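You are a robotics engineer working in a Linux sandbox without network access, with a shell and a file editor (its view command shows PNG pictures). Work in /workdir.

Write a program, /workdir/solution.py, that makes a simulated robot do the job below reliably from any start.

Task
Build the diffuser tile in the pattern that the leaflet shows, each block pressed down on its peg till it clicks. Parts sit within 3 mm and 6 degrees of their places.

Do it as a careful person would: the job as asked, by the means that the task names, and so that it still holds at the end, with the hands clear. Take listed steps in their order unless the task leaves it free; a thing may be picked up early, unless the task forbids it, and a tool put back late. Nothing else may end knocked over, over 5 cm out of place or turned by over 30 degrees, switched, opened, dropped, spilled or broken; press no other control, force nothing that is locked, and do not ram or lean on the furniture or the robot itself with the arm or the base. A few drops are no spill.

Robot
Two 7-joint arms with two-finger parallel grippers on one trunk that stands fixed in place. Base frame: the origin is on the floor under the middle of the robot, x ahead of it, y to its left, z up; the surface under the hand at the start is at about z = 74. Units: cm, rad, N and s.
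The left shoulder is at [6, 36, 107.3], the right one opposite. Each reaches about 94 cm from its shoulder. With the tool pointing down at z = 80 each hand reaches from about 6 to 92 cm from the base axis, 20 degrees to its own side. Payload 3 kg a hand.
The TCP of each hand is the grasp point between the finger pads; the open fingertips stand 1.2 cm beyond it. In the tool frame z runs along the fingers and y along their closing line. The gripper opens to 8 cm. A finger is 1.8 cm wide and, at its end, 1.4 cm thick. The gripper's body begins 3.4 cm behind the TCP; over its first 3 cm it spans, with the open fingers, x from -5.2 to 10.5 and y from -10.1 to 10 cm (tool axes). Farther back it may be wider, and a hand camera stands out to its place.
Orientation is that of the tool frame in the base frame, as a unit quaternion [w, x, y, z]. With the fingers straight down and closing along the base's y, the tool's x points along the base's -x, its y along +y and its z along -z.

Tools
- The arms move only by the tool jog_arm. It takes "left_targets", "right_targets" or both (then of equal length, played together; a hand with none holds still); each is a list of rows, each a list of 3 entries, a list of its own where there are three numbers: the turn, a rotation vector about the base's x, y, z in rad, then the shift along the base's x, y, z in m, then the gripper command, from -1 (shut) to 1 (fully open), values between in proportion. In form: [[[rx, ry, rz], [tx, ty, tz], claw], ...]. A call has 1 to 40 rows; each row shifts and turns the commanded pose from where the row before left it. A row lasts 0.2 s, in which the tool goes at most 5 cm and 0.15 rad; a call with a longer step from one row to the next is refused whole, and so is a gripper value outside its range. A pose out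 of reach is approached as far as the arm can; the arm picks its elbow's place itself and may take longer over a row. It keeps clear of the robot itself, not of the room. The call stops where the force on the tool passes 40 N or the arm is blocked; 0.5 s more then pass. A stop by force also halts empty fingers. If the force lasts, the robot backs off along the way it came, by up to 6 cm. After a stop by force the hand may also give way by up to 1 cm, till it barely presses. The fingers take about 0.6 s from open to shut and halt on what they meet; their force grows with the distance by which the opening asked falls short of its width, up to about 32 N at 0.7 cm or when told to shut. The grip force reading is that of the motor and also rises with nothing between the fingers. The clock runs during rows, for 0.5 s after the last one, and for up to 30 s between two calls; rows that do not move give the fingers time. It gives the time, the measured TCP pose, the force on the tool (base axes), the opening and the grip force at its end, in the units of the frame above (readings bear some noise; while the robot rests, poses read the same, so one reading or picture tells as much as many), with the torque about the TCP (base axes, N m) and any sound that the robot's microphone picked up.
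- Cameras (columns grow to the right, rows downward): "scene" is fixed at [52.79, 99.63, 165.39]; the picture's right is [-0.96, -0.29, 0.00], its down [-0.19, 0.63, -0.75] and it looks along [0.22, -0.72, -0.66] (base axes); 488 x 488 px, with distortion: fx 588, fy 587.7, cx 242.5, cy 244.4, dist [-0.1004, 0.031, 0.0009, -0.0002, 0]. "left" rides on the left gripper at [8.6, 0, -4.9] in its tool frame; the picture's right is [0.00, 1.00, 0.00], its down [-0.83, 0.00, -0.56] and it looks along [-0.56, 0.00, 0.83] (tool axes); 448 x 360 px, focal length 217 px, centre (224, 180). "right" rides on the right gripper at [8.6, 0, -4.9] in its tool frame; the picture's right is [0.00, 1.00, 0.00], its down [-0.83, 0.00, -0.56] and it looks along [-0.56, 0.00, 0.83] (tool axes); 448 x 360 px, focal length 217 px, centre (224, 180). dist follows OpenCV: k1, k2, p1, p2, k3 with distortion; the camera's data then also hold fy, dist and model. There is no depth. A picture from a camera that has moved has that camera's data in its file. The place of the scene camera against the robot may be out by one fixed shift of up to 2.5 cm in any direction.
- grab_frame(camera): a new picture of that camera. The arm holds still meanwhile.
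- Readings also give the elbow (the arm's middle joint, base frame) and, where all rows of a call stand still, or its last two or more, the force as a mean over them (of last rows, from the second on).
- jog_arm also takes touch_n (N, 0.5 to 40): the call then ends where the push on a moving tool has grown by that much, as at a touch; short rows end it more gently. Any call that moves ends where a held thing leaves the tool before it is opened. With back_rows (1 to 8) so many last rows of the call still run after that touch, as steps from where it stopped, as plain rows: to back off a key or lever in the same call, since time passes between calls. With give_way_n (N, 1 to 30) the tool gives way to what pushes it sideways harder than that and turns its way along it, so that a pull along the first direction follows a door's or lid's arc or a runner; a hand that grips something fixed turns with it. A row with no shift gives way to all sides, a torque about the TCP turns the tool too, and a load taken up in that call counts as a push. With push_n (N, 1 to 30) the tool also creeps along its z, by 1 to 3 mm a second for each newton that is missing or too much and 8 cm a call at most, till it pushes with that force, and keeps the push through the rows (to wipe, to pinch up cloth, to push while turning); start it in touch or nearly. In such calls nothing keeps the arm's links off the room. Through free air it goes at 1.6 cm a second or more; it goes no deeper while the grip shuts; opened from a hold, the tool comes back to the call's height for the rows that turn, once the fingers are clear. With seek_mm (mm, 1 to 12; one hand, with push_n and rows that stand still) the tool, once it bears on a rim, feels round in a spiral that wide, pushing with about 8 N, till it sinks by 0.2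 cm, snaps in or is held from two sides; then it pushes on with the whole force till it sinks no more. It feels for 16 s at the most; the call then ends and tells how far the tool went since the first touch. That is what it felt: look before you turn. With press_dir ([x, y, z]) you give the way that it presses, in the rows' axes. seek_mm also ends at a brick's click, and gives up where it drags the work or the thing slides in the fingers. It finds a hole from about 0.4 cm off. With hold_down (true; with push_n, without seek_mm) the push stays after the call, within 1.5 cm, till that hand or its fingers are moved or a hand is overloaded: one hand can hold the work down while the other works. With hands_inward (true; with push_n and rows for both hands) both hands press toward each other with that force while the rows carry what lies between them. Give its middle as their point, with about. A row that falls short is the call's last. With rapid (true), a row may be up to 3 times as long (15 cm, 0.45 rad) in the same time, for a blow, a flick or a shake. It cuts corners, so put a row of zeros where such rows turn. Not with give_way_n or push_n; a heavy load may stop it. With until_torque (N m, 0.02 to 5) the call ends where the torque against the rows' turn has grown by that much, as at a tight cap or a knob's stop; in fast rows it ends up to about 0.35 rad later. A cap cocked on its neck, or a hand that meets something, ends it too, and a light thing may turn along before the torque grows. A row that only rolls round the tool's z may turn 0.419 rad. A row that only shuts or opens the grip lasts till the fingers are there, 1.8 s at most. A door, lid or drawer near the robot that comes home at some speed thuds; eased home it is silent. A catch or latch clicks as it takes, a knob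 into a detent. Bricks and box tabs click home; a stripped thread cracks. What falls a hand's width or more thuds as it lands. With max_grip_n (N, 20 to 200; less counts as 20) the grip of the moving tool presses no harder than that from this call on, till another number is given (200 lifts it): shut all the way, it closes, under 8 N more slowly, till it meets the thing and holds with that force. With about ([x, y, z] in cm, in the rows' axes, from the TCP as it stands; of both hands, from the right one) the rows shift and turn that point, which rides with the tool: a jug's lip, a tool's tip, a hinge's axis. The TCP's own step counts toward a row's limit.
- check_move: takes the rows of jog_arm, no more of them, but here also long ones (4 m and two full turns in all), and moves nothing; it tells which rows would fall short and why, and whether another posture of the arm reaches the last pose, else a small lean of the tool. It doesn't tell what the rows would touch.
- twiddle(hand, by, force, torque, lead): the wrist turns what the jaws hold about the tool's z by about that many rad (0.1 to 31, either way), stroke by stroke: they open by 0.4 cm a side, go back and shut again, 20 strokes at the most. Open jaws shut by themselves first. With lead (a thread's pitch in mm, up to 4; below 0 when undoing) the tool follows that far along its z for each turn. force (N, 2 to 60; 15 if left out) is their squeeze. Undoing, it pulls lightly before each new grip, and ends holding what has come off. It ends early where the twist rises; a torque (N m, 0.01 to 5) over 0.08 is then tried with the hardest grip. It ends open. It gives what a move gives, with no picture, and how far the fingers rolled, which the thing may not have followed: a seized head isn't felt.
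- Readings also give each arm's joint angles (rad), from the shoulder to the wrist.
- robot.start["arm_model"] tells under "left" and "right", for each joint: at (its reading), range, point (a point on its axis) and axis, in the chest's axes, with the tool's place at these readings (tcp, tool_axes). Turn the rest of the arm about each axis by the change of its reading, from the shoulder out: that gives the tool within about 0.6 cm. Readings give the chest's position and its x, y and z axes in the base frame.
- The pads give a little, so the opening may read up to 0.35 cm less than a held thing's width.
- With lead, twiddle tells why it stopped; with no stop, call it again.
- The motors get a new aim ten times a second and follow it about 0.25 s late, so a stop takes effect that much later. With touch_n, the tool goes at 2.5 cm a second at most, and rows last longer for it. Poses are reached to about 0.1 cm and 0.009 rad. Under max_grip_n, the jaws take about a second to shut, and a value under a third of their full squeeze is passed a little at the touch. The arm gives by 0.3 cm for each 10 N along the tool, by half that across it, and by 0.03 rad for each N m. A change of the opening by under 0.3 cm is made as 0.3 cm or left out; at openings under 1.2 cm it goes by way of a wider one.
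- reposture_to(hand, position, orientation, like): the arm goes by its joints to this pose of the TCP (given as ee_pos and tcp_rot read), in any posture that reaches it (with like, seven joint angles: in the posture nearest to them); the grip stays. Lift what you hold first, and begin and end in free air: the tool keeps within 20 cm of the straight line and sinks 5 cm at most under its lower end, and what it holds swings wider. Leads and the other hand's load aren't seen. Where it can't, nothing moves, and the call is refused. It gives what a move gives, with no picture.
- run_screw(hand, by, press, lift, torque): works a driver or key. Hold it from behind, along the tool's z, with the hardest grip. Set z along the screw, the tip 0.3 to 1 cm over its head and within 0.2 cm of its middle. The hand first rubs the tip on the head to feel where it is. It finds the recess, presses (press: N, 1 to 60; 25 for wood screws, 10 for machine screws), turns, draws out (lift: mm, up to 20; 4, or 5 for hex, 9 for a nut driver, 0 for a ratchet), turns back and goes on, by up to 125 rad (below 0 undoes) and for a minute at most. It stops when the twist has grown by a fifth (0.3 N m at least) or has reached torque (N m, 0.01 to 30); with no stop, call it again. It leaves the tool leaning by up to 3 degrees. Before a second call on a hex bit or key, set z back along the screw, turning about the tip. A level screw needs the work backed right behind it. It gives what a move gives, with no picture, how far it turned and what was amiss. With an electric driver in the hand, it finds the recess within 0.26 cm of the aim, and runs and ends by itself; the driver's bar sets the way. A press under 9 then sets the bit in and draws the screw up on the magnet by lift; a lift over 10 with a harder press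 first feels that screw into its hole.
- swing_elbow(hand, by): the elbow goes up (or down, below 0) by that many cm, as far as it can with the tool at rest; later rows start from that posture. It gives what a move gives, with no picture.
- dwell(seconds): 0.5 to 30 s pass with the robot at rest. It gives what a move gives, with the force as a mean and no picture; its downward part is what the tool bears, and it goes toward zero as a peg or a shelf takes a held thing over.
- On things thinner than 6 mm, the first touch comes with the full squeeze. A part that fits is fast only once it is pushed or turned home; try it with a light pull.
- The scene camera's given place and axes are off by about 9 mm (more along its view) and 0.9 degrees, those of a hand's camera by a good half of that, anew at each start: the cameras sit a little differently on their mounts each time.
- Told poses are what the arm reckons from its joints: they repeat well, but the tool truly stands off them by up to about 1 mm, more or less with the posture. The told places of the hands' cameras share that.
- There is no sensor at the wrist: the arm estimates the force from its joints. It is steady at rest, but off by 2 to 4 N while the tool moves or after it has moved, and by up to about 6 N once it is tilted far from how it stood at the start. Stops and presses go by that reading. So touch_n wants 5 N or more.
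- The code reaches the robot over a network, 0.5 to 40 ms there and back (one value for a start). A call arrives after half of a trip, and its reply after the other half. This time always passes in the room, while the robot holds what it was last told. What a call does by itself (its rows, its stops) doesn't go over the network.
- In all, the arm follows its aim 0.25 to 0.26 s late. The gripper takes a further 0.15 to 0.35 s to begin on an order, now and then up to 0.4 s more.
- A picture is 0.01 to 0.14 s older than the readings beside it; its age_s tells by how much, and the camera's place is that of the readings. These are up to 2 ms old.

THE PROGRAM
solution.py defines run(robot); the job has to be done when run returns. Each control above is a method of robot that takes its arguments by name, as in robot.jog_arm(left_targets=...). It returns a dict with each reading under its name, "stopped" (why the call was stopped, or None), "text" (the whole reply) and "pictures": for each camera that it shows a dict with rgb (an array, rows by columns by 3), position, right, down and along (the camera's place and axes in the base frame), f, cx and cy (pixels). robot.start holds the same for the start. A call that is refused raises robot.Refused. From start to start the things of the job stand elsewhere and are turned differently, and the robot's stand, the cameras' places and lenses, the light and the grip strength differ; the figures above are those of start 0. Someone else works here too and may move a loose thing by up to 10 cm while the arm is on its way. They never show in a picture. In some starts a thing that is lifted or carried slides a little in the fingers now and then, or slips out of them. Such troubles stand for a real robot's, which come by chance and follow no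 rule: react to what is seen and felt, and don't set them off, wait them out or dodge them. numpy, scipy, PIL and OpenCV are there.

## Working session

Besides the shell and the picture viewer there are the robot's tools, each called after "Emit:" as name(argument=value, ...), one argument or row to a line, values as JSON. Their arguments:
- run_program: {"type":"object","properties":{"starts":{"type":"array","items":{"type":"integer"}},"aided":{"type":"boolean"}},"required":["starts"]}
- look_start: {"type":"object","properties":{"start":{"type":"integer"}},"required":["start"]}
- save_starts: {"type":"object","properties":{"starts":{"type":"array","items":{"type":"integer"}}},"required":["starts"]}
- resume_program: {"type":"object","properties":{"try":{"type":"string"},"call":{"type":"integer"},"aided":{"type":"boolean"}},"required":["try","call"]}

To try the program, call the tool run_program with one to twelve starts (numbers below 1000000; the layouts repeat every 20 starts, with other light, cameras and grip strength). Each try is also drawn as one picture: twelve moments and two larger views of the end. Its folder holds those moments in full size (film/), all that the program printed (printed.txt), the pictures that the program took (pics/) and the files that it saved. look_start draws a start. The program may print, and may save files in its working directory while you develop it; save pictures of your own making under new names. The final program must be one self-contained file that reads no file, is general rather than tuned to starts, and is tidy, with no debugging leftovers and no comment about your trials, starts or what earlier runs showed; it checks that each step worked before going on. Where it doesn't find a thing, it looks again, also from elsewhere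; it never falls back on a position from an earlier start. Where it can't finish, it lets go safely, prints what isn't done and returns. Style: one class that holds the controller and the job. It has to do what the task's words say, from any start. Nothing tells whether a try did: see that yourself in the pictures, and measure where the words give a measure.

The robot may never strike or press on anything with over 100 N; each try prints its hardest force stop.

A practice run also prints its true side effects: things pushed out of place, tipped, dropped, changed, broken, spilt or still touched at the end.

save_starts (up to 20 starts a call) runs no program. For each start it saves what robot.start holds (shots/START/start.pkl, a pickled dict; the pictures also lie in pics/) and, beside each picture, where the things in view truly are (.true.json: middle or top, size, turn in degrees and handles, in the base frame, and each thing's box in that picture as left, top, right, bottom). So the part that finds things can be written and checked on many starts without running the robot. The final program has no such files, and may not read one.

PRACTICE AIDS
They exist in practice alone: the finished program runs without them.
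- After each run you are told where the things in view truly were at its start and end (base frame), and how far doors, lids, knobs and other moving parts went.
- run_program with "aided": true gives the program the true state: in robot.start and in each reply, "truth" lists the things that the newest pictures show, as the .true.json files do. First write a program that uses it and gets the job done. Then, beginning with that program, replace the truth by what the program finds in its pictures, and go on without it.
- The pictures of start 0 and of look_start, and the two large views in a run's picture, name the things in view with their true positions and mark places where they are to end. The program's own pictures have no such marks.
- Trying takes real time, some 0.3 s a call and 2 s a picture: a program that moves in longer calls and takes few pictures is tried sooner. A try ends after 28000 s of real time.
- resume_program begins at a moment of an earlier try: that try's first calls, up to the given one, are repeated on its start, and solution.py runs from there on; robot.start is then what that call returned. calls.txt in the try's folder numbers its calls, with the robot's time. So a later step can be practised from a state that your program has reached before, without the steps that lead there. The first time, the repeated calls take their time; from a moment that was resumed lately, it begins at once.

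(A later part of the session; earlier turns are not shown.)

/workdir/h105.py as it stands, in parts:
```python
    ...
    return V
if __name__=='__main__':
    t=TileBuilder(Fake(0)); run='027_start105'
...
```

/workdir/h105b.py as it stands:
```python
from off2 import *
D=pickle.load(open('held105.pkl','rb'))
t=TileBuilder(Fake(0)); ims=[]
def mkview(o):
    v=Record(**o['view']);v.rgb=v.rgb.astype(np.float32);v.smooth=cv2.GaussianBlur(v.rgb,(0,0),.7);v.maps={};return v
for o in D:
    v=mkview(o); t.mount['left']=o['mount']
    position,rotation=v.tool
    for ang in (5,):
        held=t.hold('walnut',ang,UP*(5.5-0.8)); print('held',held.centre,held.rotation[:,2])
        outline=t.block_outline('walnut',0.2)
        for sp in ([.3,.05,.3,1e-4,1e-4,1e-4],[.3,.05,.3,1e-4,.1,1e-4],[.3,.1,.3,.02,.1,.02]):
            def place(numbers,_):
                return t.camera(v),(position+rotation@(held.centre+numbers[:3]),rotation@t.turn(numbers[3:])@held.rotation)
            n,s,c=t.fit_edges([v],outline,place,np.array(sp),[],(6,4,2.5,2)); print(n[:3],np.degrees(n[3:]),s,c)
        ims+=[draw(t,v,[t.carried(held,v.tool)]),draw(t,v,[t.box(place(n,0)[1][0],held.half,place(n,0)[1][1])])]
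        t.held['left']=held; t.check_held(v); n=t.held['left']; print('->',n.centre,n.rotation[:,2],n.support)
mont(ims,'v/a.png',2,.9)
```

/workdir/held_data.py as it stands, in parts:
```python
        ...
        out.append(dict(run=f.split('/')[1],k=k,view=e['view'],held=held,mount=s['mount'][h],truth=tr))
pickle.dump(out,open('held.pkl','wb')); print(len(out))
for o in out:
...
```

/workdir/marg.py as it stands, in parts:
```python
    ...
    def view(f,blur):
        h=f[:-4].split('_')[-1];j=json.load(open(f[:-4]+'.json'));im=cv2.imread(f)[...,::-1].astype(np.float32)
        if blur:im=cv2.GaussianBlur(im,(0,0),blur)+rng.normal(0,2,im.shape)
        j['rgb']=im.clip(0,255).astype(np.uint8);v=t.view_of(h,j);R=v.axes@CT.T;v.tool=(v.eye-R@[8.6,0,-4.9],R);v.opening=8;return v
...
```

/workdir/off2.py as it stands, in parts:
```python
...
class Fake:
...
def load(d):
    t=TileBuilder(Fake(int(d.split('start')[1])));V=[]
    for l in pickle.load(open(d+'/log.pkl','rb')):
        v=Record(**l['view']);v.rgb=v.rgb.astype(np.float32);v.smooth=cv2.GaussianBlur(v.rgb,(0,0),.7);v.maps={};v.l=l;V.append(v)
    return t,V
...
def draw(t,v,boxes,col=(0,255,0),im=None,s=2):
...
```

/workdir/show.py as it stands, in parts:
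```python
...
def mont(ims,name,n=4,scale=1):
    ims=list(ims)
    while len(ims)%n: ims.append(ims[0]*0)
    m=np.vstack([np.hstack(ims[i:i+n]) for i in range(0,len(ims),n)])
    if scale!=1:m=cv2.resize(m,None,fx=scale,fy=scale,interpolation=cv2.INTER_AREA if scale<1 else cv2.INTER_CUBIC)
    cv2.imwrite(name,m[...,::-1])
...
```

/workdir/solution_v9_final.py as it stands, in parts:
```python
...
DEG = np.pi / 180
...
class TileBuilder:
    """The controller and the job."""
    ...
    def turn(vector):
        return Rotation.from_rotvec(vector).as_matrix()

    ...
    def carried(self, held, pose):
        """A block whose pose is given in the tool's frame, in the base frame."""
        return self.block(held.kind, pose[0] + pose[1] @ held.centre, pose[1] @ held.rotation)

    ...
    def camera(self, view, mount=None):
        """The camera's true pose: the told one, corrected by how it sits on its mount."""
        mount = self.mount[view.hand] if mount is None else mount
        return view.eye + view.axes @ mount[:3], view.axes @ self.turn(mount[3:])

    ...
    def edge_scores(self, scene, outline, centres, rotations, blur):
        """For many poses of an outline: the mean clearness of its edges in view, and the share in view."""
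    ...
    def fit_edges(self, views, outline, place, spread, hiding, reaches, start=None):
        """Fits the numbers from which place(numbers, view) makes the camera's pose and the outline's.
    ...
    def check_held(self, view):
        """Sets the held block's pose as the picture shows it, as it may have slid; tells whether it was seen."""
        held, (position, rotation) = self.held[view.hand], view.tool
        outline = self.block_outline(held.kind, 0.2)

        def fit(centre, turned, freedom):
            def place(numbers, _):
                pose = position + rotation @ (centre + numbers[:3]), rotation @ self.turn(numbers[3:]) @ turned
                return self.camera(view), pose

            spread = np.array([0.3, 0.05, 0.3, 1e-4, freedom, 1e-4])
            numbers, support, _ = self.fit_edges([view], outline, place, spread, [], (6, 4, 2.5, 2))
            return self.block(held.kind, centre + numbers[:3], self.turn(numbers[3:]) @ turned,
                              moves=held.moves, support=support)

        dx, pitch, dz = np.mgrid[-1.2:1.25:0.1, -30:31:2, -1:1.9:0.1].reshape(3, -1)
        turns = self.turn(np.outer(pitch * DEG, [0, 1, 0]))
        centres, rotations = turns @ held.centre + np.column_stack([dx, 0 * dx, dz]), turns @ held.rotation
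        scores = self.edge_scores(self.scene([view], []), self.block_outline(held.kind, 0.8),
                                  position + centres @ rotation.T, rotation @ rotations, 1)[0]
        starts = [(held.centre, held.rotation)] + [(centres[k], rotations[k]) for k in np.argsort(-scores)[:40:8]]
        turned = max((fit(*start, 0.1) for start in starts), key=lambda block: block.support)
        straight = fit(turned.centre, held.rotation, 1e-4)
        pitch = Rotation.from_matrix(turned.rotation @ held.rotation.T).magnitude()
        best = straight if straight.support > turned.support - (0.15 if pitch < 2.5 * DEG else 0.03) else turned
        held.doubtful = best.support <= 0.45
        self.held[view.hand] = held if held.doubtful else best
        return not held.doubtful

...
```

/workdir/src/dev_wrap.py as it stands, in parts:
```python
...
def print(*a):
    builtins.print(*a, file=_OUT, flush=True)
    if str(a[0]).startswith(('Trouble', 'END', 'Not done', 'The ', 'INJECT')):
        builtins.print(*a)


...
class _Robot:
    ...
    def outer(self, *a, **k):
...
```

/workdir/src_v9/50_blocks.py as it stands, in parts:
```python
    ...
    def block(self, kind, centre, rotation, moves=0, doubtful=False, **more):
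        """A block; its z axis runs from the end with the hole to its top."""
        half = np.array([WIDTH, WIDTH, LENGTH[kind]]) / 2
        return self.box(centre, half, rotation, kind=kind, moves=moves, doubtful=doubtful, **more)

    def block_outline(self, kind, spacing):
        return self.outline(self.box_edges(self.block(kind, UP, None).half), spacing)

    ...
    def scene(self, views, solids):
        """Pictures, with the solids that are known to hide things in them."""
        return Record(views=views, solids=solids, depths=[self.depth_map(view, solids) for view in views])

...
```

View /workdir/v/a.png

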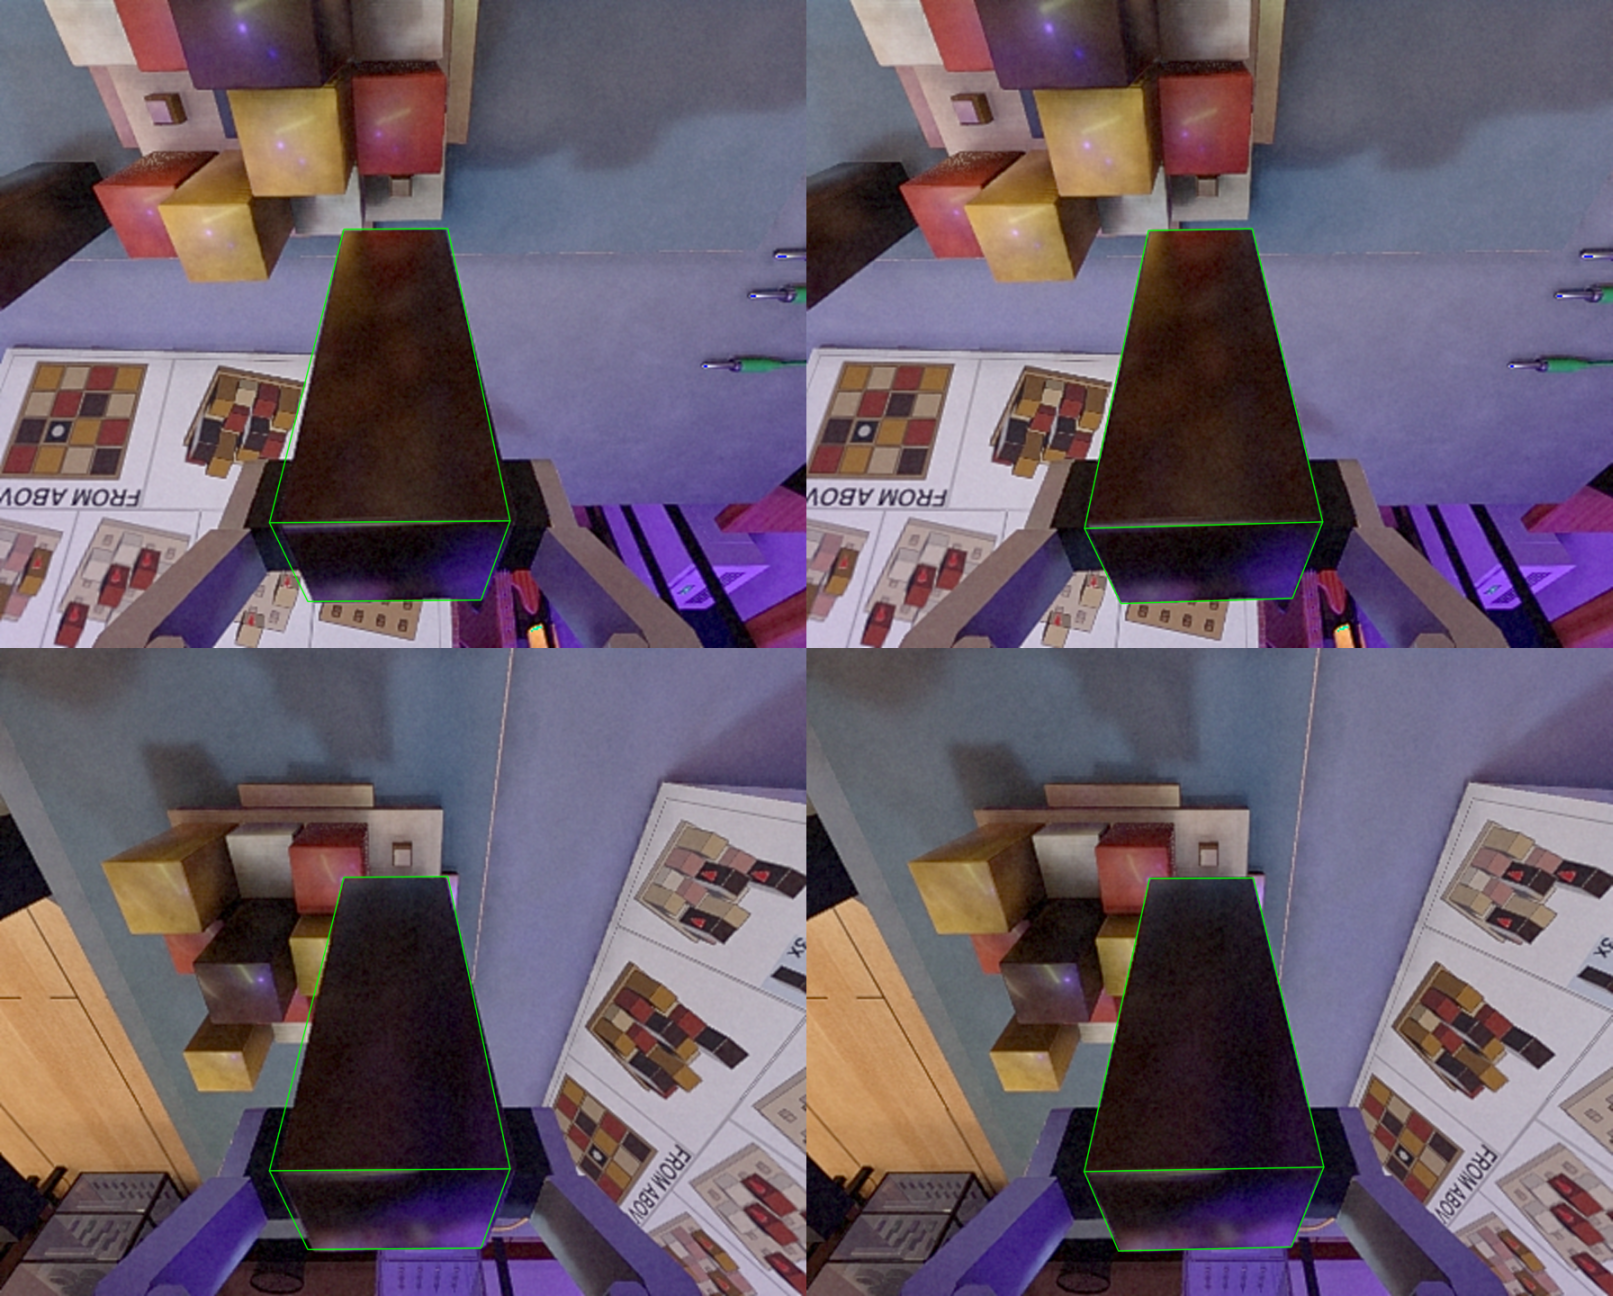

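```bash
cd /workdir && grep -n "def check_held" -A32 src/50_blocks.py | head -3; cat > heval.py <<'EOF'
import os; os.environ['OMP_NUM_THREADS']=os.environ['OPENBLAS_NUM_THREADS']='1'
from off2 import *
import multiprocessing as mp
cv2.setNumThreads(1)
def mkview(o):
    v=Record(**o['view']);v.rgb=v.rgb.astype(np.float32);v.smooth=cv2.GaussianBlur(v.rgb,(0,0),.7);v.maps={};return v
def new(self, view):
    held, (position, rotation) = self.held[view.hand], view.tool
    outline = self.block_outline(held.kind, 0.2)

    def fit(centre, turned, freedom):
        def place(numbers, _):
            pose = position + rotation @ (centre + numbers[:3]), rotation @ self.turn(numbers[3:]) @ turned
            return self.camera(view), pose

        spread = np.array([0.3, 0.1, 0.3, 0.02, freedom, 0.02])
        numbers, support, _ = self.fit_edges([view], outline, place, spread, [], (6, 4, 2.5, 2))
        return self.block(held.kind, centre + numbers[:3], self.turn([0, numbers[4], 0]) @ turned,
                          moves=held.moves, support=support, roll=numbers[3], yaw=numbers[5])

    dx, pitch, dz = np.mgrid[-1.2:1.25:0.1, -30:31:2, -1:1.9:0.1].reshape(3, -1)
    turns = self.turn(np.outer(pitch * DEG, [0, 1, 0]))
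    centres, rotations = turns @ held.centre + np.column_stack([dx, 0 * dx, dz]), turns @ held.rotation
    scores = self.edge_scores(self.scene([view], []), self.block_outline(held.kind, 0.8),
                              position + centres @ rotation.T, rotation @ rotations, 1)[0]
    starts = [(held.centre, held.rotation)] + [(centres[k], rotations[k]) for k in np.argsort(-scores)[:40:8]]
    turned = max((fit(*start, 0.1) for start in starts), key=lambda block: block.support)
    straight = max((fit(block.centre, held.rotation, 1e-4) for block in (held, turned)), key=lambda block: block.support)
    pitch = Rotation.from_matrix(turned.rotation @ held.rotation.T).magnitude()
    best = straight if straight.support > turned.support - (0.15 if pitch < 2.5 * DEG else 0.03) else turned
    held.doubtful = best.support <= 0.45
    self.held[view.hand] = held if held.doubtful else best
    return not held.doubtful
D=pickle.load(open('held.pkl','rb'))
T=TileBuilder(Fake(0))
def one(a):
    i,pert=a; o=D[i]; v=mkview(o); res=[]
    rng=np.random.default_rng(i); m=o['mount'].copy()
    if pert:
        s=rng.choice([-1,1])*pert; m[0]+=s; m[4]-=s/20; m[5]+=rng.normal(0,0.003); m[1:3]+=rng.normal(0,0.04,2)
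    for f in (TileBuilder.check_held,new):
        T.mount[v.hand]=m; T.held[v.hand]=Record(**vars(o['held'])); T.held[v.hand].doubtful=False
        ok=f(T,v); h=T.held[v.hand]; p,R=v.tool
        d=(np.array(o['truth']['centre'])-p)@R-h.centre
        tilt=np.degrees(np.arccos(np.clip((R@h.rotation)[2,2],-1,1))); tt=o['truth']['tilt']
        res.append([ok,*d,min(abs(tilt-tt),abs(180-tilt-tt)),getattr(h,'support',0) if ok else 0,np.degrees(getattr(h,'roll',0)),np.degrees(getattr(h,'yaw',0))])
    return res
if __name__=='__main__':
    for pert in (0,0.15):
        with mp.Pool() as P: r=np.array(P.map(one,[(i,pert) for i in range(len(D))],8),float)
        np.save(f'heval{pert}.npy',r)
        for k,n in enumerate(('old','new')):
            x=r[:,k]; ok=x[:,0]>0; bad=ok&((np.linalg.norm(x[:,1:4],axis=1)>0.45)|(x[:,4]>2.5))
            print(pert,n,'unseen',(~ok).sum(),'bad',bad.sum(),'rms',np.sqrt((x[ok&~bad,1:5]**2).mean(0)).round(3).tolist(),'support pct',np.percentile(x[ok&~bad,5],[0,1,5,25,50]),'roll/yaw sd',x[ok,6:].std(0),abs(x[ok,6:]).max(0))
            if pert==0 or k==1:
                for i in np.flatnonzero(bad|~ok): print('    ',D[i]['run'],D[i]['k'],D[i]['held'].kind,x[i],D[i]['truth']['tilt'])
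EOF
nproc; time python heval.py
```

```text
298:    def check_held(self, view):
299-        """Sets the held block's pose as the picture shows it, as it may have slid; tells whether it was seen."""
300-        held, (position, rotation) = self.held[view.hand], view.tool
2
0 old unseen 12 bad 16 rms [0.128, 0.074, 0.075, 0.512] support pct [0.52 0.65 0.71 0.8  0.85] roll/yaw sd [0. 0.] [0. 0.]
     012_start29 144 oak [0.   0.41 0.25 0.21 5.76 0.   0.   0.  ] 84
     012_start30 273 walnut [ 1.   -0.92 -0.04 -0.64 14.99  1.    0.    0.  ] 95
     012_start32 270 walnut [ 1.   -0.53 -0.04  1.08 19.78  1.    0.    0.  ] 180
     012_start35 187 cedar [ 1.    0.12 -0.05 -0.15  2.81  0.96  0.    0.  ] 90
     012_start35 236 cedar [ 1.   -0.06 -0.06  0.17  4.56  0.75  0.    0.  ] 1
     012_start35 261 oak [1.   0.58 0.13 0.07 9.29 0.46 0.   0.  ] 37
     012_start35 262 oak [ 1.    0.59  0.16 -0.28 10.26  0.56  0.    0.  ] 31
     012_start35 263 oak [1.   0.3  0.1  0.37 7.74 0.59 0.   0.  ] 10
     012_start35 264 oak [ 1.    0.03 -0.01  0.1   7.74  0.48  0.    0.  ] 82
     012_start35 272 oak [ 1.   -0.38  0.08 -0.77  0.72  0.47  0.    0.  ] 1
     015_start43 39 cedar [ 1.    0.13 -0.07  0.24  3.34  0.75  0.    0.  ] 1
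     016_start45 201 oak [ 0.   -0.16  0.01  0.11  0.86  0.    0.    0.  ] 91
     016_start48 102 cedar [ 1.    0.55  0.13 -0.67  8.72  0.6   0.    0.  ] 99
     016_start48 103 cedar [ 1.   -0.02  0.12 -0.12  6.95  0.52  0.    0.  ] 97
     016_start49 237 oak [ 0.   -1.05 -0.01  1.68 36.83  0.    0.    0.  ] 37
     016_start49 238 oak [ 0.   -0.95  0.07  1.49 41.97  0.    0.    0.  ] 42
     016_start49 239 oak [ 0.   -0.9   0.03  1.48 41.92  0.    0.    0.  ] 42
     016_start49 240 oak [ 1.   -1.45  0.1   0.38 42.83  0.5   0.    0.  ] 43
     016_start50 157 birch [ 1.    0.14 -0.14  0.29 10.94  0.97  0.    0.  ] 1
     016_start50 262 oak [ 0.    0.08  0.04 -0.19  0.07  0.    0.    0.  ] 90
     016_start51 159 walnut [ 0.   -1.67  0.05  1.64 38.22  0.    0.    0.  ] 39
     016_start51 160 walnut [ 0.   -1.43  0.06  1.65 41.92  0.    0.    0.  ] 42
     016_start51 161 walnut [ 0.   -1.34  0.04  1.69 42.76  0.    0.    0.  ] 43
     016_start51 162 walnut [ 0.   -1.4  -0.03  1.64 42.63  0.    0.    0.  ] 43
     016_start51 163 walnut [ 0.   -1.36  0.    1.71 42.72  0.    0.    0.  ] 43
     016_start51 164 walnut [ 0.   -1.29  0.    1.61 43.73  0.    0.    0.  ] 44
     017_start55 58 birch [ 1.   -0.02  0.01 -0.05  3.35  0.97  0.    0.  ] 90
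     025_start82 46 birch [ 1.    0.64  0.04 -0.71  6.67  0.64  0.    0.  ] 0
0 new unseen 7 bad 13 rms [0.128, 0.071, 0.074, 0.508] support pct [0.6  0.69 0.76 0.83 0.88] roll/yaw sd [0.43 0.46] [6.39 2.31]
     012_start29 144 oak [ 1.    0.35  0.16  0.36  5.76  0.92 -2.1   1.92] 84
     012_start30 273 walnut [ 1.    0.4  -0.04  0.68  3.01  1.    0.   -0.  ] 95
     012_start32 270 walnut [ 1.   -0.53 -0.04  1.08 19.78  1.    0.   -0.  ] 180
     012_start35 262 oak [ 1.    0.59  0.17 -0.29  9.96  0.55  0.12  0.2 ] 31
     012_start35 272 oak [ 1.   -0.44  0.07 -0.85  0.72  0.47  0.03 -0.2 ] 1
     016_start45 201 oak [ 1.   -0.07  0.06 -0.15  9.78  0.53  0.17  0.84] 91
     016_start48 102 cedar [ 1.    0.59  0.11 -0.68  8.72  0.71 -0.76  0.27] 99
     016_start48 103 cedar [ 1.   -0.1   0.08 -0.1   6.95  0.56  0.3  -0.33] 97
     016_start49 237 oak [1.   0.01 0.01 0.47 2.01 0.46 0.83 1.13] 37
     016_start49 238 oak [ 0.   -0.95  0.07  1.49 41.97  0.    0.    0.  ] 42
     016_start49 239 oak [ 1.   -1.1  -0.02  0.1  41.92  0.46  0.31 -0.08] 42
     016_start49 240 oak [ 1.   -1.5   0.14  0.42 42.83  0.47 -0.    0.16] 43
     016_start50 157 birch [ 1.    0.13 -0.13  0.27 10.39  0.97 -0.31  0.25] 1
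     016_start51 159 walnut [ 0.   -1.67  0.05  1.64 38.22  0.    0.    0.  ] 39
     016_start51 160 walnut [ 0.   -1.43  0.06  1.65 41.92  0.    0.    0.  ] 42
     016_start51 161 walnut [ 0.   -1.34  0.04  1.69 42.76  0.    0.    0.  ] 43
     016_start51 162 walnut [ 0.   -1.4  -0.03  1.64 42.63  0.    0.    0.  ] 43
     016_start51 163 walnut [ 0.   -1.36  0.    1.71 42.72  0.    0.    0.  ] 43
     016_start51 164 walnut [ 0.   -1.29  0.    1.61 43.73  0.    0.    0.  ] 44
     017_start55 58 birch [ 1.   -0.01  0.02 -0.05  3.33  0.97  0.07  0.16] 90
0.15 old unseen 13 bad 28 rms [0.135, 0.106, 0.09, 0.514] support pct [0.58 0.59 0.69 0.78 0.84] roll/yaw sd [0. 0.] [0. 0.]
0.15 new unseen 9 bad 17 rms [0.135, 0.099, 0.088, 0.497] support pct [0.53 0.69 0.76 0.83 0.88] roll/yaw sd [0.56 0.5 ] [6.69 1.79]
     012_start29 144 oak [ 1.    0.32  0.22  0.36  5.76  0.92 -2.23  1.79] 84
     012_start30 273 walnut [ 1.   -1.09 -0.06  0.48  0.45  0.96 -0.12  0.28] 95
     012_start30 350 walnut [ 1.   -1.31 -0.04 -0.53  0.21  0.52  0.49 -0.17] 0
     012_start32 270 walnut [ 0.    0.16 -0.04 -0.17  0.23  0.    0.    0.  ] 180
     012_start35 263 oak [1.   0.07 0.08 0.49 5.82 0.61 0.91 0.98] 10
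     012_start35 264 oak [1.   0.02 0.03 0.43 5.05 0.57 1.21 1.57] 82
     012_start35 272 oak [ 1.   -0.23  0.17 -0.59  0.72  0.5  -0.27 -0.31] 1
     015_start42 173 oak [ 1.   -1.01 -0.06 -0.92 22.48  0.54 -0.03  0.48] 0
     016_start45 201 oak [ 1.   -0.09  0.07  0.13 10.22  0.62  0.71  0.98] 91
     016_start45 210 oak [ 1.   -0.29  0.02  0.58  0.72  0.66  0.19 -0.11] 1
     016_start48 102 cedar [ 1.   -0.18  0.03 -0.18  8.72  0.55 -2.5   1.51] 99
     016_start48 103 cedar [ 1.    0.29  0.25 -0.45  6.95  0.59 -0.78 -0.54] 97
     016_start49 237 oak [ 1.   -0.15  0.04  0.65  3.75  0.45  1.41  1.7 ] 37
     016_start49 238 oak [ 0.   -0.95  0.07  1.49 41.97  0.    0.    0.  ] 42
     016_start49 239 oak [ 0.   -0.9   0.03  1.48 41.92  0.    0.    0.  ] 42
     016_start49 240 oak [ 1.   -1.68  0.05  0.53 42.83  0.5  -0.07 -0.11] 43
     016_start50 157 birch [ 1.    0.15 -0.05  0.23  8.97  0.97 -0.63  0.24] 1
     016_start51 159 walnut [ 0.   -1.67  0.05  1.64 38.22  0.    0.    0.  ] 39
     016_start51 160 walnut [ 0.   -1.43  0.06  1.65 41.92  0.    0.    0.  ] 42
     016_start51 161 walnut [ 0.   -1.34  0.04  1.69 42.76  0.    0.    0.  ] 43
     016_start51 162 walnut [ 0.   -1.4  -0.03  1.64 42.63  0.    0.    0.  ] 43
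     016_start51 163 walnut [ 0.   -1.36  0.    1.71 42.72  0.    0.    0.  ] 43
     016_start51 164 walnut [ 0.   -1.29  0.    1.61 43.73  0.    0.    0.  ] 44
     017_start55 58 birch [ 1.   -0.03 -0.06 -0.1   3.37  0.96  0.41  0.32] 90
     017_start56 278 oak [ 1.   -0.4  -0.    0.46  0.5   0.65 -0.04  0.24] 1
     017_start57 124 cedar [ 1.   -0.52 -0.01  0.78  3.05  0.84 -0.04  0.19] 0
real	5m12.771s
user	9m47.453s
sys	0m24.388s
```

```bash
cd /workdir && cat > hsee.py <<'EOF'
from heval import *
ims=[]
for run,k in (('016_start50',157),('012_start32',270),('012_start30',273),('017_start57',124),('012_start35',272),('016_start48',102)):
    o=[o for o in D if o['run']==run and o['k']==k][0]; v=mkview(o); T.mount[v.hand]=o['mount']; h=Record(**vars(o['held'])); T.held[v.hand]=h
    new(T,v); n=T.held[v.hand]; print(run,k,h.centre,h.rotation[:,2],n.centre,n.rotation[:,2],n.support,o['truth'])
    im=draw(T,v,[T.carried(h,v.tool)],(255,255,0)); ims.append(draw(T,v,[T.carried(n,v.tool)],im=im))
mont(ims,'v/a.png',3,.66)
EOF
python hsee.py
```

```text
016_start50 157 [-0.49 -0.    1.42] [-0.57  0.   -0.82] [-0.83  0.07  1.29] [-0.4   0.   -0.92] 0.9743589743589743 {'name': 'short birch block', 'centre': [59.5, -2.6, 79.9], 'size': [4.0, 4.0, 3.5], 'yaw': 0.0, 'tilt': 1, 'foot_top_z': [78.1, 81.7]}
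012_start32 270 [ 2.55  0.   -0.45] [ 0.82 -0.   -0.57] [ 3.24  0.   -1.69] [ 0.57 -0.   -0.82] 1.0 {'name': 'tall walnut block', 'centre': [62.4, -7.8, 83.5], 'size': [4.0, 4.0, 11.0], 'yaw': 0.0, 'tilt': 180, 'foot_top_z': [78.0, 89.1]}
012_start30 273 [ 4.74 -0.    0.33] [ 0.95 -0.   -0.32] [ 4.35 -0.   -0.84] [ 0.94 -0.   -0.35] 1.0 {'name': 'tall walnut block', 'centre': [65.1, -11.5, 80.1], 'size': [4.0, 4.0, 11.0], 'yaw': 62.0, 'tilt': 95, 'foot_top_z': [77.7, 82.6]}
017_start57 124 [0.78 0.   2.06] [-0.34 -0.   -0.94] [0.78 0.03 2.07] [-0.34 -0.   -0.94] 0.7962962962962963 {'name': 'medium cedar block', 'centre': [81.5, 4.5, 84.1], 'size': [4.0, 4.0, 6.0], 'yaw': -180.0, 'tilt': 0, 'foot_top_z': [81.1, 87.1]}
012_start35 272 [ 0.74 -0.    0.96] [ 0.82 -0.   -0.57] [ 1.2  -0.08  1.81] [ 0.82 -0.   -0.57] 0.4666666666666667 {'name': 'long oak block', 'centre': [65.2, -11.6, 81.8], 'size': [4.0, 4.0, 8.5], 'yaw': -90.0, 'tilt': 1, 'foot_top_z': [77.5, 86.0]}
016_start48 102 [-2.11  0.    1.35] [ 0. -1.  0.] [-2.84  0.02  1.86] [-0. -1.  0.] 0.7096774193548387 {'name': 'medium cedar block', 'centre': [63.2, -16.2, 79.7], 'size': [4.0, 4.0, 6.0], 'yaw': 80.0, 'tilt': 99, 'foot_top_z': [77.0, 82.3]}
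```

View /workdir/v/a.png

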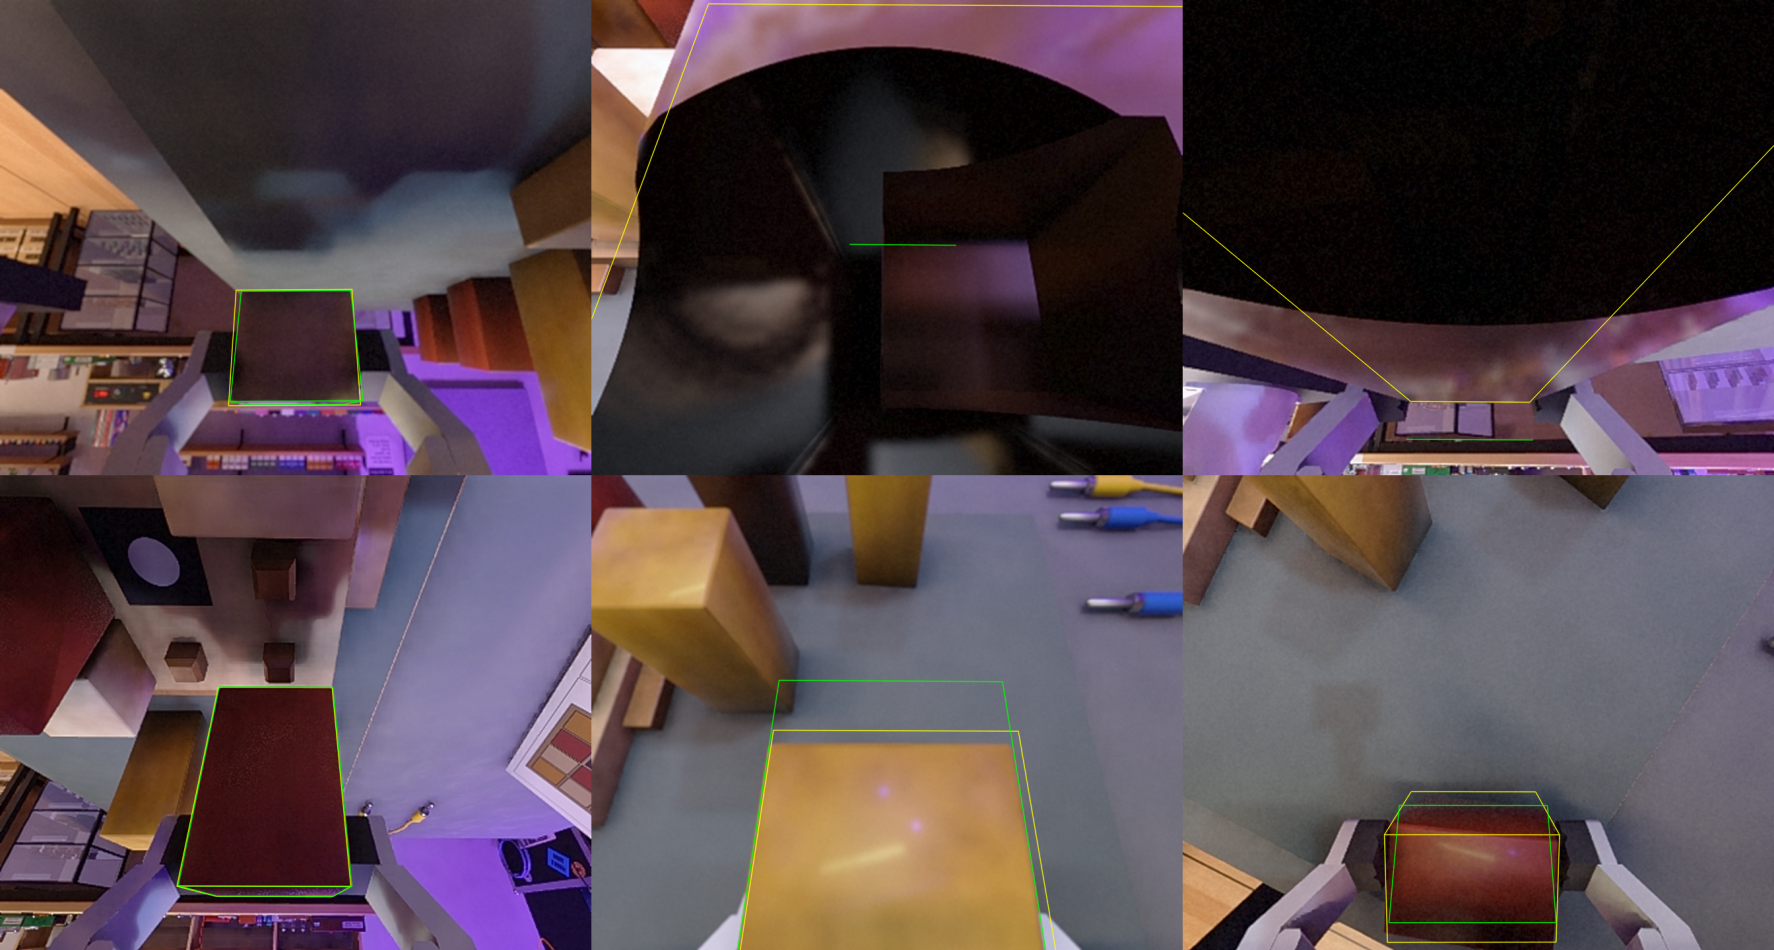

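```bash
cd /workdir && cat > hcand.py <<'EOF'
from heval import *
def cands(self, view, held):
    position, rotation = view.tool
    outline = self.block_outline(held.kind, 0.2)
    def fit(centre, turned, freedom):
        def place(numbers, _):
            pose = position + rotation @ (centre + numbers[:3]), rotation @ self.turn(numbers[3:]) @ turned
            return self.camera(view), pose
        spread = np.array([0.3, 0.1, 0.3, 0.02, freedom, 0.02])
        numbers, support, count = self.fit_edges([view], outline, place, spread, [], (6, 4, 2.5, 2))
        return self.block(held.kind, centre + numbers[:3], self.turn([0, numbers[4], 0]) @ turned, moves=0, support=support*min(count/60,1), count=count, roll=numbers[3], yaw=numbers[5])
    dx, pitch, dz = np.mgrid[-1.2:1.25:0.1, -30:31:2, -1:1.9:0.1].reshape(3, -1)
    turns = self.turn(np.outer(pitch * DEG, [0, 1, 0]))
    centres, rotations = turns @ held.centre + np.column_stack([dx, 0 * dx, dz]), turns @ held.rotation
    scores = self.edge_scores(self.scene([view], []), self.block_outline(held.kind, 0.8), position + centres @ rotation.T, rotation @ rotations, 1)[0]
    starts = [(held.centre, held.rotation)] + [(centres[k], rotations[k]) for k in np.argsort(-scores)[:40:8]]
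    turned = max((fit(*start, 0.1) for start in starts), key=lambda block: block.support)
    level=np.flatnonzero(pitch==0); k=level[np.argmax(scores[level])]
    return dict(same=fit(held.centre,held.rotation,1e-4),slid=fit(turned.centre,held.rotation,1e-4),slid2=fit(centres[k],held.rotation,1e-4),turned=turned)
def one(a):
    i,pert=a; o=D[i]; v=mkview(o)
    rng=np.random.default_rng(i); m=o['mount'].copy()
    if pert:
        s=rng.choice([-1,1])*0.15; m[0]+=s; m[4]-=s/20; m[5]+=rng.normal(0,0.003); m[1:3]+=rng.normal(0,0.04,2)
    if pert==2:
        v.rgb=np.clip(cv2.GaussianBlur(v.rgb,(0,0),1.0)*0.7+rng.normal(0,3,v.rgb.shape).astype(np.float32),0,255)/0.7; v.smooth=cv2.GaussianBlur(v.rgb,(0,0),.7)
    T.mount[v.hand]=m
    return cands(T,v,o['held'])
if __name__=='__main__':
    with mp.Pool() as P: r={pert:P.map(one,[(i,pert) for i in range(len(D))],8) for pert in (0,1,2)}
    pickle.dump(r,open('hcand.pkl','wb'))
EOF
time python hcand.py
cat > hrule.py <<'EOF'
from heval import *
C=pickle.load(open('hcand.pkl','rb'))
def err(o,h):
    p,R=o['view']['tool']; d=(np.array(o['truth']['centre'])-p)@R-h.centre
    tilt=np.degrees(np.arccos(np.clip((R@h.rotation)[2,2],-1,1))); tt=o['truth']['tilt']
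    return np.linalg.norm(d),min(abs(tilt-tt),abs(180-tilt-tt))
top=np.array([abs(o['held'].rotation[2,2])>0.88 and o['held'].rotation[2,2]<0 for o in D]); print(top.sum())
def rule(m_slid,m_small,m_turn,thr,use2,show=False):
    out=[]
    for pert in C:
        n=np.zeros((2,2),int)
        for o,c,tp in zip(D,C[pert],top):
            pitch=Rotation.from_matrix(c['turned'].rotation@o['held'].rotation.T).magnitude()
            opts=[(c['same'],0),(c['slid'],m_slid),(c['turned'],m_small if pitch<2.5*DEG else m_turn)]+[(c['slid2'],m_slid)]*use2
            b,m=max(opts,key=lambda x:x[0].support-x[1])
            if b.support-m<=thr:
                n[1-tp,0]+=1
                if show and tp: print('  unseen',pert,o['run'],o['k'],o['held'].kind,{k:round(x.support,2) for k,x in c.items()})
                continue
            e=err(o,b)
            if e[0]>.45 or e[1]>2.5:
                n[1-tp,1]+=1
                if show and tp: print('  bad',pert,o['run'],o['k'],o['held'].kind,{k:(round(x.support,2),np.round(err(o,x),1).tolist()) for k,x in c.items()})
        out.append(n.ravel().tolist())
    return out
for a in ((0,.15,.03,.45,0),(.03,.15,.08,.45,0),(.03,.15,.08,.45,1),(.05,.2,.1,.45,1),(.05,.2,.15,.45,1),(.05,.15,.15,.45,1),(.08,.15,.15,.45,1),(.1,.2,.2,.45,1),(.05,.15,.15,.5,1)):
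    print(a,rule(*a))
rule(.05,.15,.15,.45,1,True)
EOF
python hrule.py
```

```text
630
(0, 0.15, 0.03, 0.45, 0) [[0, 1, 9, 10], [0, 1, 10, 15], [0, 13, 13, 14]]
(0.03, 0.15, 0.08, 0.45, 0) [[0, 1, 13, 4], [0, 0, 11, 11], [0, 12, 14, 12]]
(0.03, 0.15, 0.08, 0.45, 1) [[0, 2, 11, 5], [0, 0, 9, 12], [0, 14, 9, 15]]
(0.05, 0.2, 0.1, 0.45, 1) [[1, 1, 11, 4], [0, 0, 11, 11], [0, 10, 9, 15]]
(0.05, 0.2, 0.15, 0.45, 1) [[1, 1, 11, 5], [0, 0, 11, 12], [0, 7, 9, 14]]
(0.05, 0.15, 0.15, 0.45, 1) [[1, 1, 11, 5], [0, 0, 11, 12], [0, 7, 9, 14]]
(0.08, 0.15, 0.15, 0.45, 1) [[1, 0, 12, 4], [0, 0, 12, 11], [0, 5, 11, 12]]
(0.1, 0.2, 0.2, 0.45, 1) [[1, 0, 12, 4], [0, 0, 14, 10], [1, 2, 11, 12]]
(0.05, 0.15, 0.15, 0.5, 1) [[1, 1, 13, 4], [0, 0, 15, 9], [2, 5, 13, 11]]
  unseen 0 012_start35 262 oak {'same': 0.28, 'slid': 0.4, 'slid2': 0.44, 'turned': 0.55}
  bad 0 017_start58 91 birch {'same': (0.59, [0.3, 0.6]), 'slid': (0.6, [0.3, 0.6]), 'slid2': (0.65, [0.5, 0.6]), 'turned': (0.74, [0.3, 1.0])}
  bad 2 011_start26 175 walnut {'same': (0.78, [0.3, 0.2]), 'slid': (0.84, [0.6, 0.2]), 'slid2': (0.78, [0.3, 0.2]), 'turned': (0.83, [0.6, 0.4])}
  bad 2 012_start35 213 cedar {'same': (0.53, [0.3, 0.6]), 'slid': (0.63, [1.0, 0.6]), 'slid2': (0.6, [1.0, 0.6]), 'turned': (0.72, [0.7, 3.6])}
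  bad 2 012_start35 261 oak {'same': (0.2, [2.8, 36.6]), 'slid': (0.27, [0.6, 36.6]), 'slid2': (0.3, [2.3, 36.6]), 'turned': (0.63, [0.6, 0.1])}
  bad 2 012_start35 262 oak {'same': (0.38, [1.9, 30.8]), 'slid': (0.47, [1.1, 30.8]), 'slid2': (0.48, [1.6, 30.8]), 'turned': (0.68, [1.1, 1.9])}
  bad 2 017_start57 217 walnut {'same': (0.83, [0.3, 0.1]), 'slid': (0.79, [1.4, 0.1]), 'slid2': (0.89, [0.5, 0.1]), 'turned': (0.89, [1.5, 0.4])}
  bad 2 017_start58 261 walnut {'same': (0.78, [0.5, 0.1]), 'slid': (0.8, [0.8, 0.1]), 'slid2': (0.77, [0.3, 0.1]), 'turned': (0.79, [0.8, 1.0])}
  bad 2 025_start61 83 oak {'same': (0.47, [0.2, 0.3]), 'slid': (0.52, [0.7, 0.3]), 'slid2': (0.55, [1.2, 0.3]), 'turned': (0.6, [1.2, 5.9])}
real	5m8.611s
user	9m36.999s
sys	0m29.362s
```

```bash
cd /workdir && sed -i 's/if b.support-m<=thr:/if b.support<=thr:/; /^for a in/,$d' hrule.py && cat >> hrule.py <<'EOF'
for a in ((.08,.15,.15,.45,0),(.08,.15,.15,.45,1),(.08,.15,.15,.5,0),(.1,.2,.2,.45,0),(.1,.2,.2,.5,0),(.1,.18,.18,.5,0),(.12,.2,.2,.5,0)):
    print(a,rule(*a))
rule(.1,.2,.2,.5,0,True)
print('real slides')
for i,o in enumerate(D):
    if top[i] and err(o,o['held'])[0]>0.42 and err(o,o['held'])[1]<3:
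        print(o['run'],o['k'],o['held'].kind,round(err(o,o['held'])[0],2),[{k:(round(x.support,2),round(float(err(o,x)[0]),1)) for k,x in C[p][i].items() if k!='slid2'} for p in (0,2)])
EOF
python hrule.py
```

```text
630
(0.08, 0.15, 0.15, 0.45, 0) [[0, 1, 9, 8], [0, 0, 10, 13], [0, 4, 12, 11]]
(0.08, 0.15, 0.15, 0.45, 1) [[0, 1, 8, 8], [0, 0, 9, 13], [0, 5, 8, 14]]
(0.08, 0.15, 0.15, 0.5, 0) [[0, 1, 13, 4], [0, 0, 16, 9], [1, 4, 16, 9]]
(0.1, 0.2, 0.2, 0.45, 0) [[0, 1, 9, 8], [0, 0, 11, 12], [0, 3, 12, 11]]
(0.1, 0.2, 0.2, 0.5, 0) [[0, 1, 13, 4], [0, 0, 18, 7], [1, 3, 16, 9]]
(0.1, 0.18, 0.18, 0.5, 0) [[0, 1, 13, 4], [0, 0, 17, 8], [1, 4, 16, 9]]
(0.12, 0.2, 0.2, 0.5, 0) [[0, 1, 13, 4], [0, 0, 18, 7], [1, 3, 17, 9]]
  bad 0 012_start35 262 oak {'same': (0.28, [1.9, 30.8]), 'slid': (0.4, [0.9, 30.8]), 'slid2': (0.44, [1.4, 30.8]), 'turned': (0.55, [0.7, 10.0])}
  bad 2 012_start35 261 oak {'same': (0.2, [2.8, 36.6]), 'slid': (0.27, [0.6, 36.6]), 'slid2': (0.3, [2.3, 36.6]), 'turned': (0.63, [0.6, 0.1])}
  bad 2 012_start35 262 oak {'same': (0.38, [1.9, 30.8]), 'slid': (0.47, [1.1, 30.8]), 'slid2': (0.48, [1.6, 30.8]), 'turned': (0.68, [1.1, 1.9])}
  bad 2 017_start58 261 walnut {'same': (0.78, [0.5, 0.1]), 'slid': (0.8, [0.8, 0.1]), 'slid2': (0.77, [0.3, 0.1]), 'turned': (0.79, [0.8, 1.0])}
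  unseen 2 025_start61 83 oak {'same': 0.47, 'slid': 0.52, 'slid2': 0.55, 'turned': 0.6}
real slides
011_start22 83 cedar 0.42 [{'same': (0.57, 0.2), 'slid': (0.88, 0.1), 'turned': (0.96, 0.1)}, {'same': (0.53, 0.5), 'slid': (0.89, 0.2), 'turned': (0.9, 0.2)}]
011_start24 127 oak 1.87 [{'same': (0.58, 1.9), 'slid': (0.77, 0.2), 'turned': (0.88, 0.2)}, {'same': (0.65, 1.9), 'slid': (0.79, 0.2), 'turned': (0.86, 0.2)}]
012_start32 96 cedar 1.48 [{'same': (0.48, 1.5), 'slid': (0.83, 0.2), 'turned': (0.89, 0.2)}, {'same': (0.59, 1.5), 'slid': (0.71, 0.2), 'turned': (0.82, 0.2)}]
015_start43 91 walnut 1.38 [{'same': (0.67, 1.2), 'slid': (0.96, 0.1), 'turned': (0.94, 0.1)}, {'same': (0.77, 1.2), 'slid': (0.92, 0.2), 'turned': (0.93, 0.2)}]
016_start48 311 walnut 1.55 [{'same': (0.78, 1.6), 'slid': (0.94, 0.1), 'turned': (0.94, 0.1)}, {'same': (0.74, 1.6), 'slid': (0.89, 0.1), 'turned': (0.88, 0.1)}]
017_start53 108 oak 0.57 [{'same': (0.6, 0.5), 'slid': (0.85, 0.2), 'turned': (0.89, 0.2)}, {'same': (0.66, 0.5), 'slid': (0.84, 0.2), 'turned': (0.86, 0.2)}]
017_start56 92 birch 0.84 [{'same': (0.5, 0.7), 'slid': (0.82, 0.1), 'turned': (0.85, 0.1)}, {'same': (0.5, 0.8), 'slid': (0.78, 0.2), 'turned': (0.78, 0.2)}]
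```

```bash
cd /workdir && python - <<'EOF'
p='src/50_blocks.py'; s=open(p).read()
old=s[s.index('    def check_held(self, view):'):]
print(repr(old[-200:]))
a='''            spread = np.array([0.3, 0.05, 0.3, 1e-4, freedom, 1e-4])
            numbers, support, _ = self.fit_edges([view], outline, place, spread, [], (6, 4, 2.5, 2))
            return self.block(held.kind, centre + numbers[:3], self.turn(numbers[3:]) @ turned,
                              moves=held.moves, support=support)
'''
b='''            # The pads keep the block square to them: its small turns about x and z take up the camera's error.
            spread = np.array([0.3, 0.1, 0.3, 0.02, freedom, 0.02])
            numbers, support, count = self.fit_edges([view], outline, place, spread, [], (6, 4, 2.5, 2))
            return self.block(held.kind, centre + numbers[:3], self.turn([0, numbers[4], 0]) @ turned,
                              moves=held.moves, support=support * min(count / 60, 1))
'''
assert a in s; s=s.replace(a,b)
a='''        straight = fit(turned.centre, held.rotation, 1e-4)
        pitch = Rotation.from_matrix(turned.rotation @ held.rotation.T).magnitude()
        best = straight if straight.support > turned.support - (0.15 if pitch < 2.5 * DEG else 0.03) else turned
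'''
b='''        unmoved, slid = (fit(block.centre, held.rotation, 1e-4) for block in (held, turned))
        # A slide, and still more a turn, is believed only if it fits clearly better.
        best = (unmoved, slid, turned)[np.argmax([unmoved.support, slid.support - 0.08, turned.support - 0.15])]
'''
assert a in s; s=s.replace(a,b); open(p,'w').write(s)
EOF
./mk.sh final; awk 'length>120' solution.py; diff solution_v9_final.py solution.py; python h105b.py | grep -e '->' -e held; md5sum solution.py
```

```text
'pport - (0.15 if pitch < 2.5 * DEG else 0.03) else turned\n        held.doubtful = best.support <= 0.45\n        self.held[view.hand] = held if held.doubtful else best\n        return not held.doubtful\n\n'
1803 solution.py
1240,1243c1240,1244
<             spread = np.array([0.3, 0.05, 0.3, 1e-4, freedom, 1e-4])
<             numbers, support, _ = self.fit_edges([view], outline, place, spread, [], (6, 4, 2.5, 2))
<             return self.block(held.kind, centre + numbers[:3], self.turn(numbers[3:]) @ turned,
<                               moves=held.moves, support=support)
---
>             # The pads keep the block square to them: its small turns about x and z take up the camera's error.
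>             spread = np.array([0.3, 0.1, 0.3, 0.02, freedom, 0.02])
>             numbers, support, count = self.fit_edges([view], outline, place, spread, [], (6, 4, 2.5, 2))
>             return self.block(held.kind, centre + numbers[:3], self.turn([0, numbers[4], 0]) @ turned,
>                               moves=held.moves, support=support * min(count / 60, 1))
1252,1254c1253,1255
<         straight = fit(turned.centre, held.rotation, 1e-4)
<         pitch = Rotation.from_matrix(turned.rotation @ held.rotation.T).magnitude()
<         best = straight if straight.support > turned.support - (0.15 if pitch < 2.5 * DEG else 0.03) else turned
---
>         unmoved, slid = (fit(block.centre, held.rotation, 1e-4) for block in (held, turned))
>         # A slide, and still more a turn, is believed only if it fits clearly better.
>         best = (unmoved, slid, turned)[np.argmax([unmoved.support, slid.support - 0.08, turned.support - 0.15])]
held [0.41 0.   4.68] [-0.09  0.   -1.  ]
-> [0.36 0.02 4.7 ] [-0.09  0.   -1.  ] 0.9265536723163842
held [0.41 0.   4.68] [-0.09  0.   -1.  ]
-> [0.37 0.03 4.7 ] [-0.09  0.   -1.  ] 0.9322033898305084
0b92899a3fcd06ffb938c89b7bcf1878  solution.py
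```

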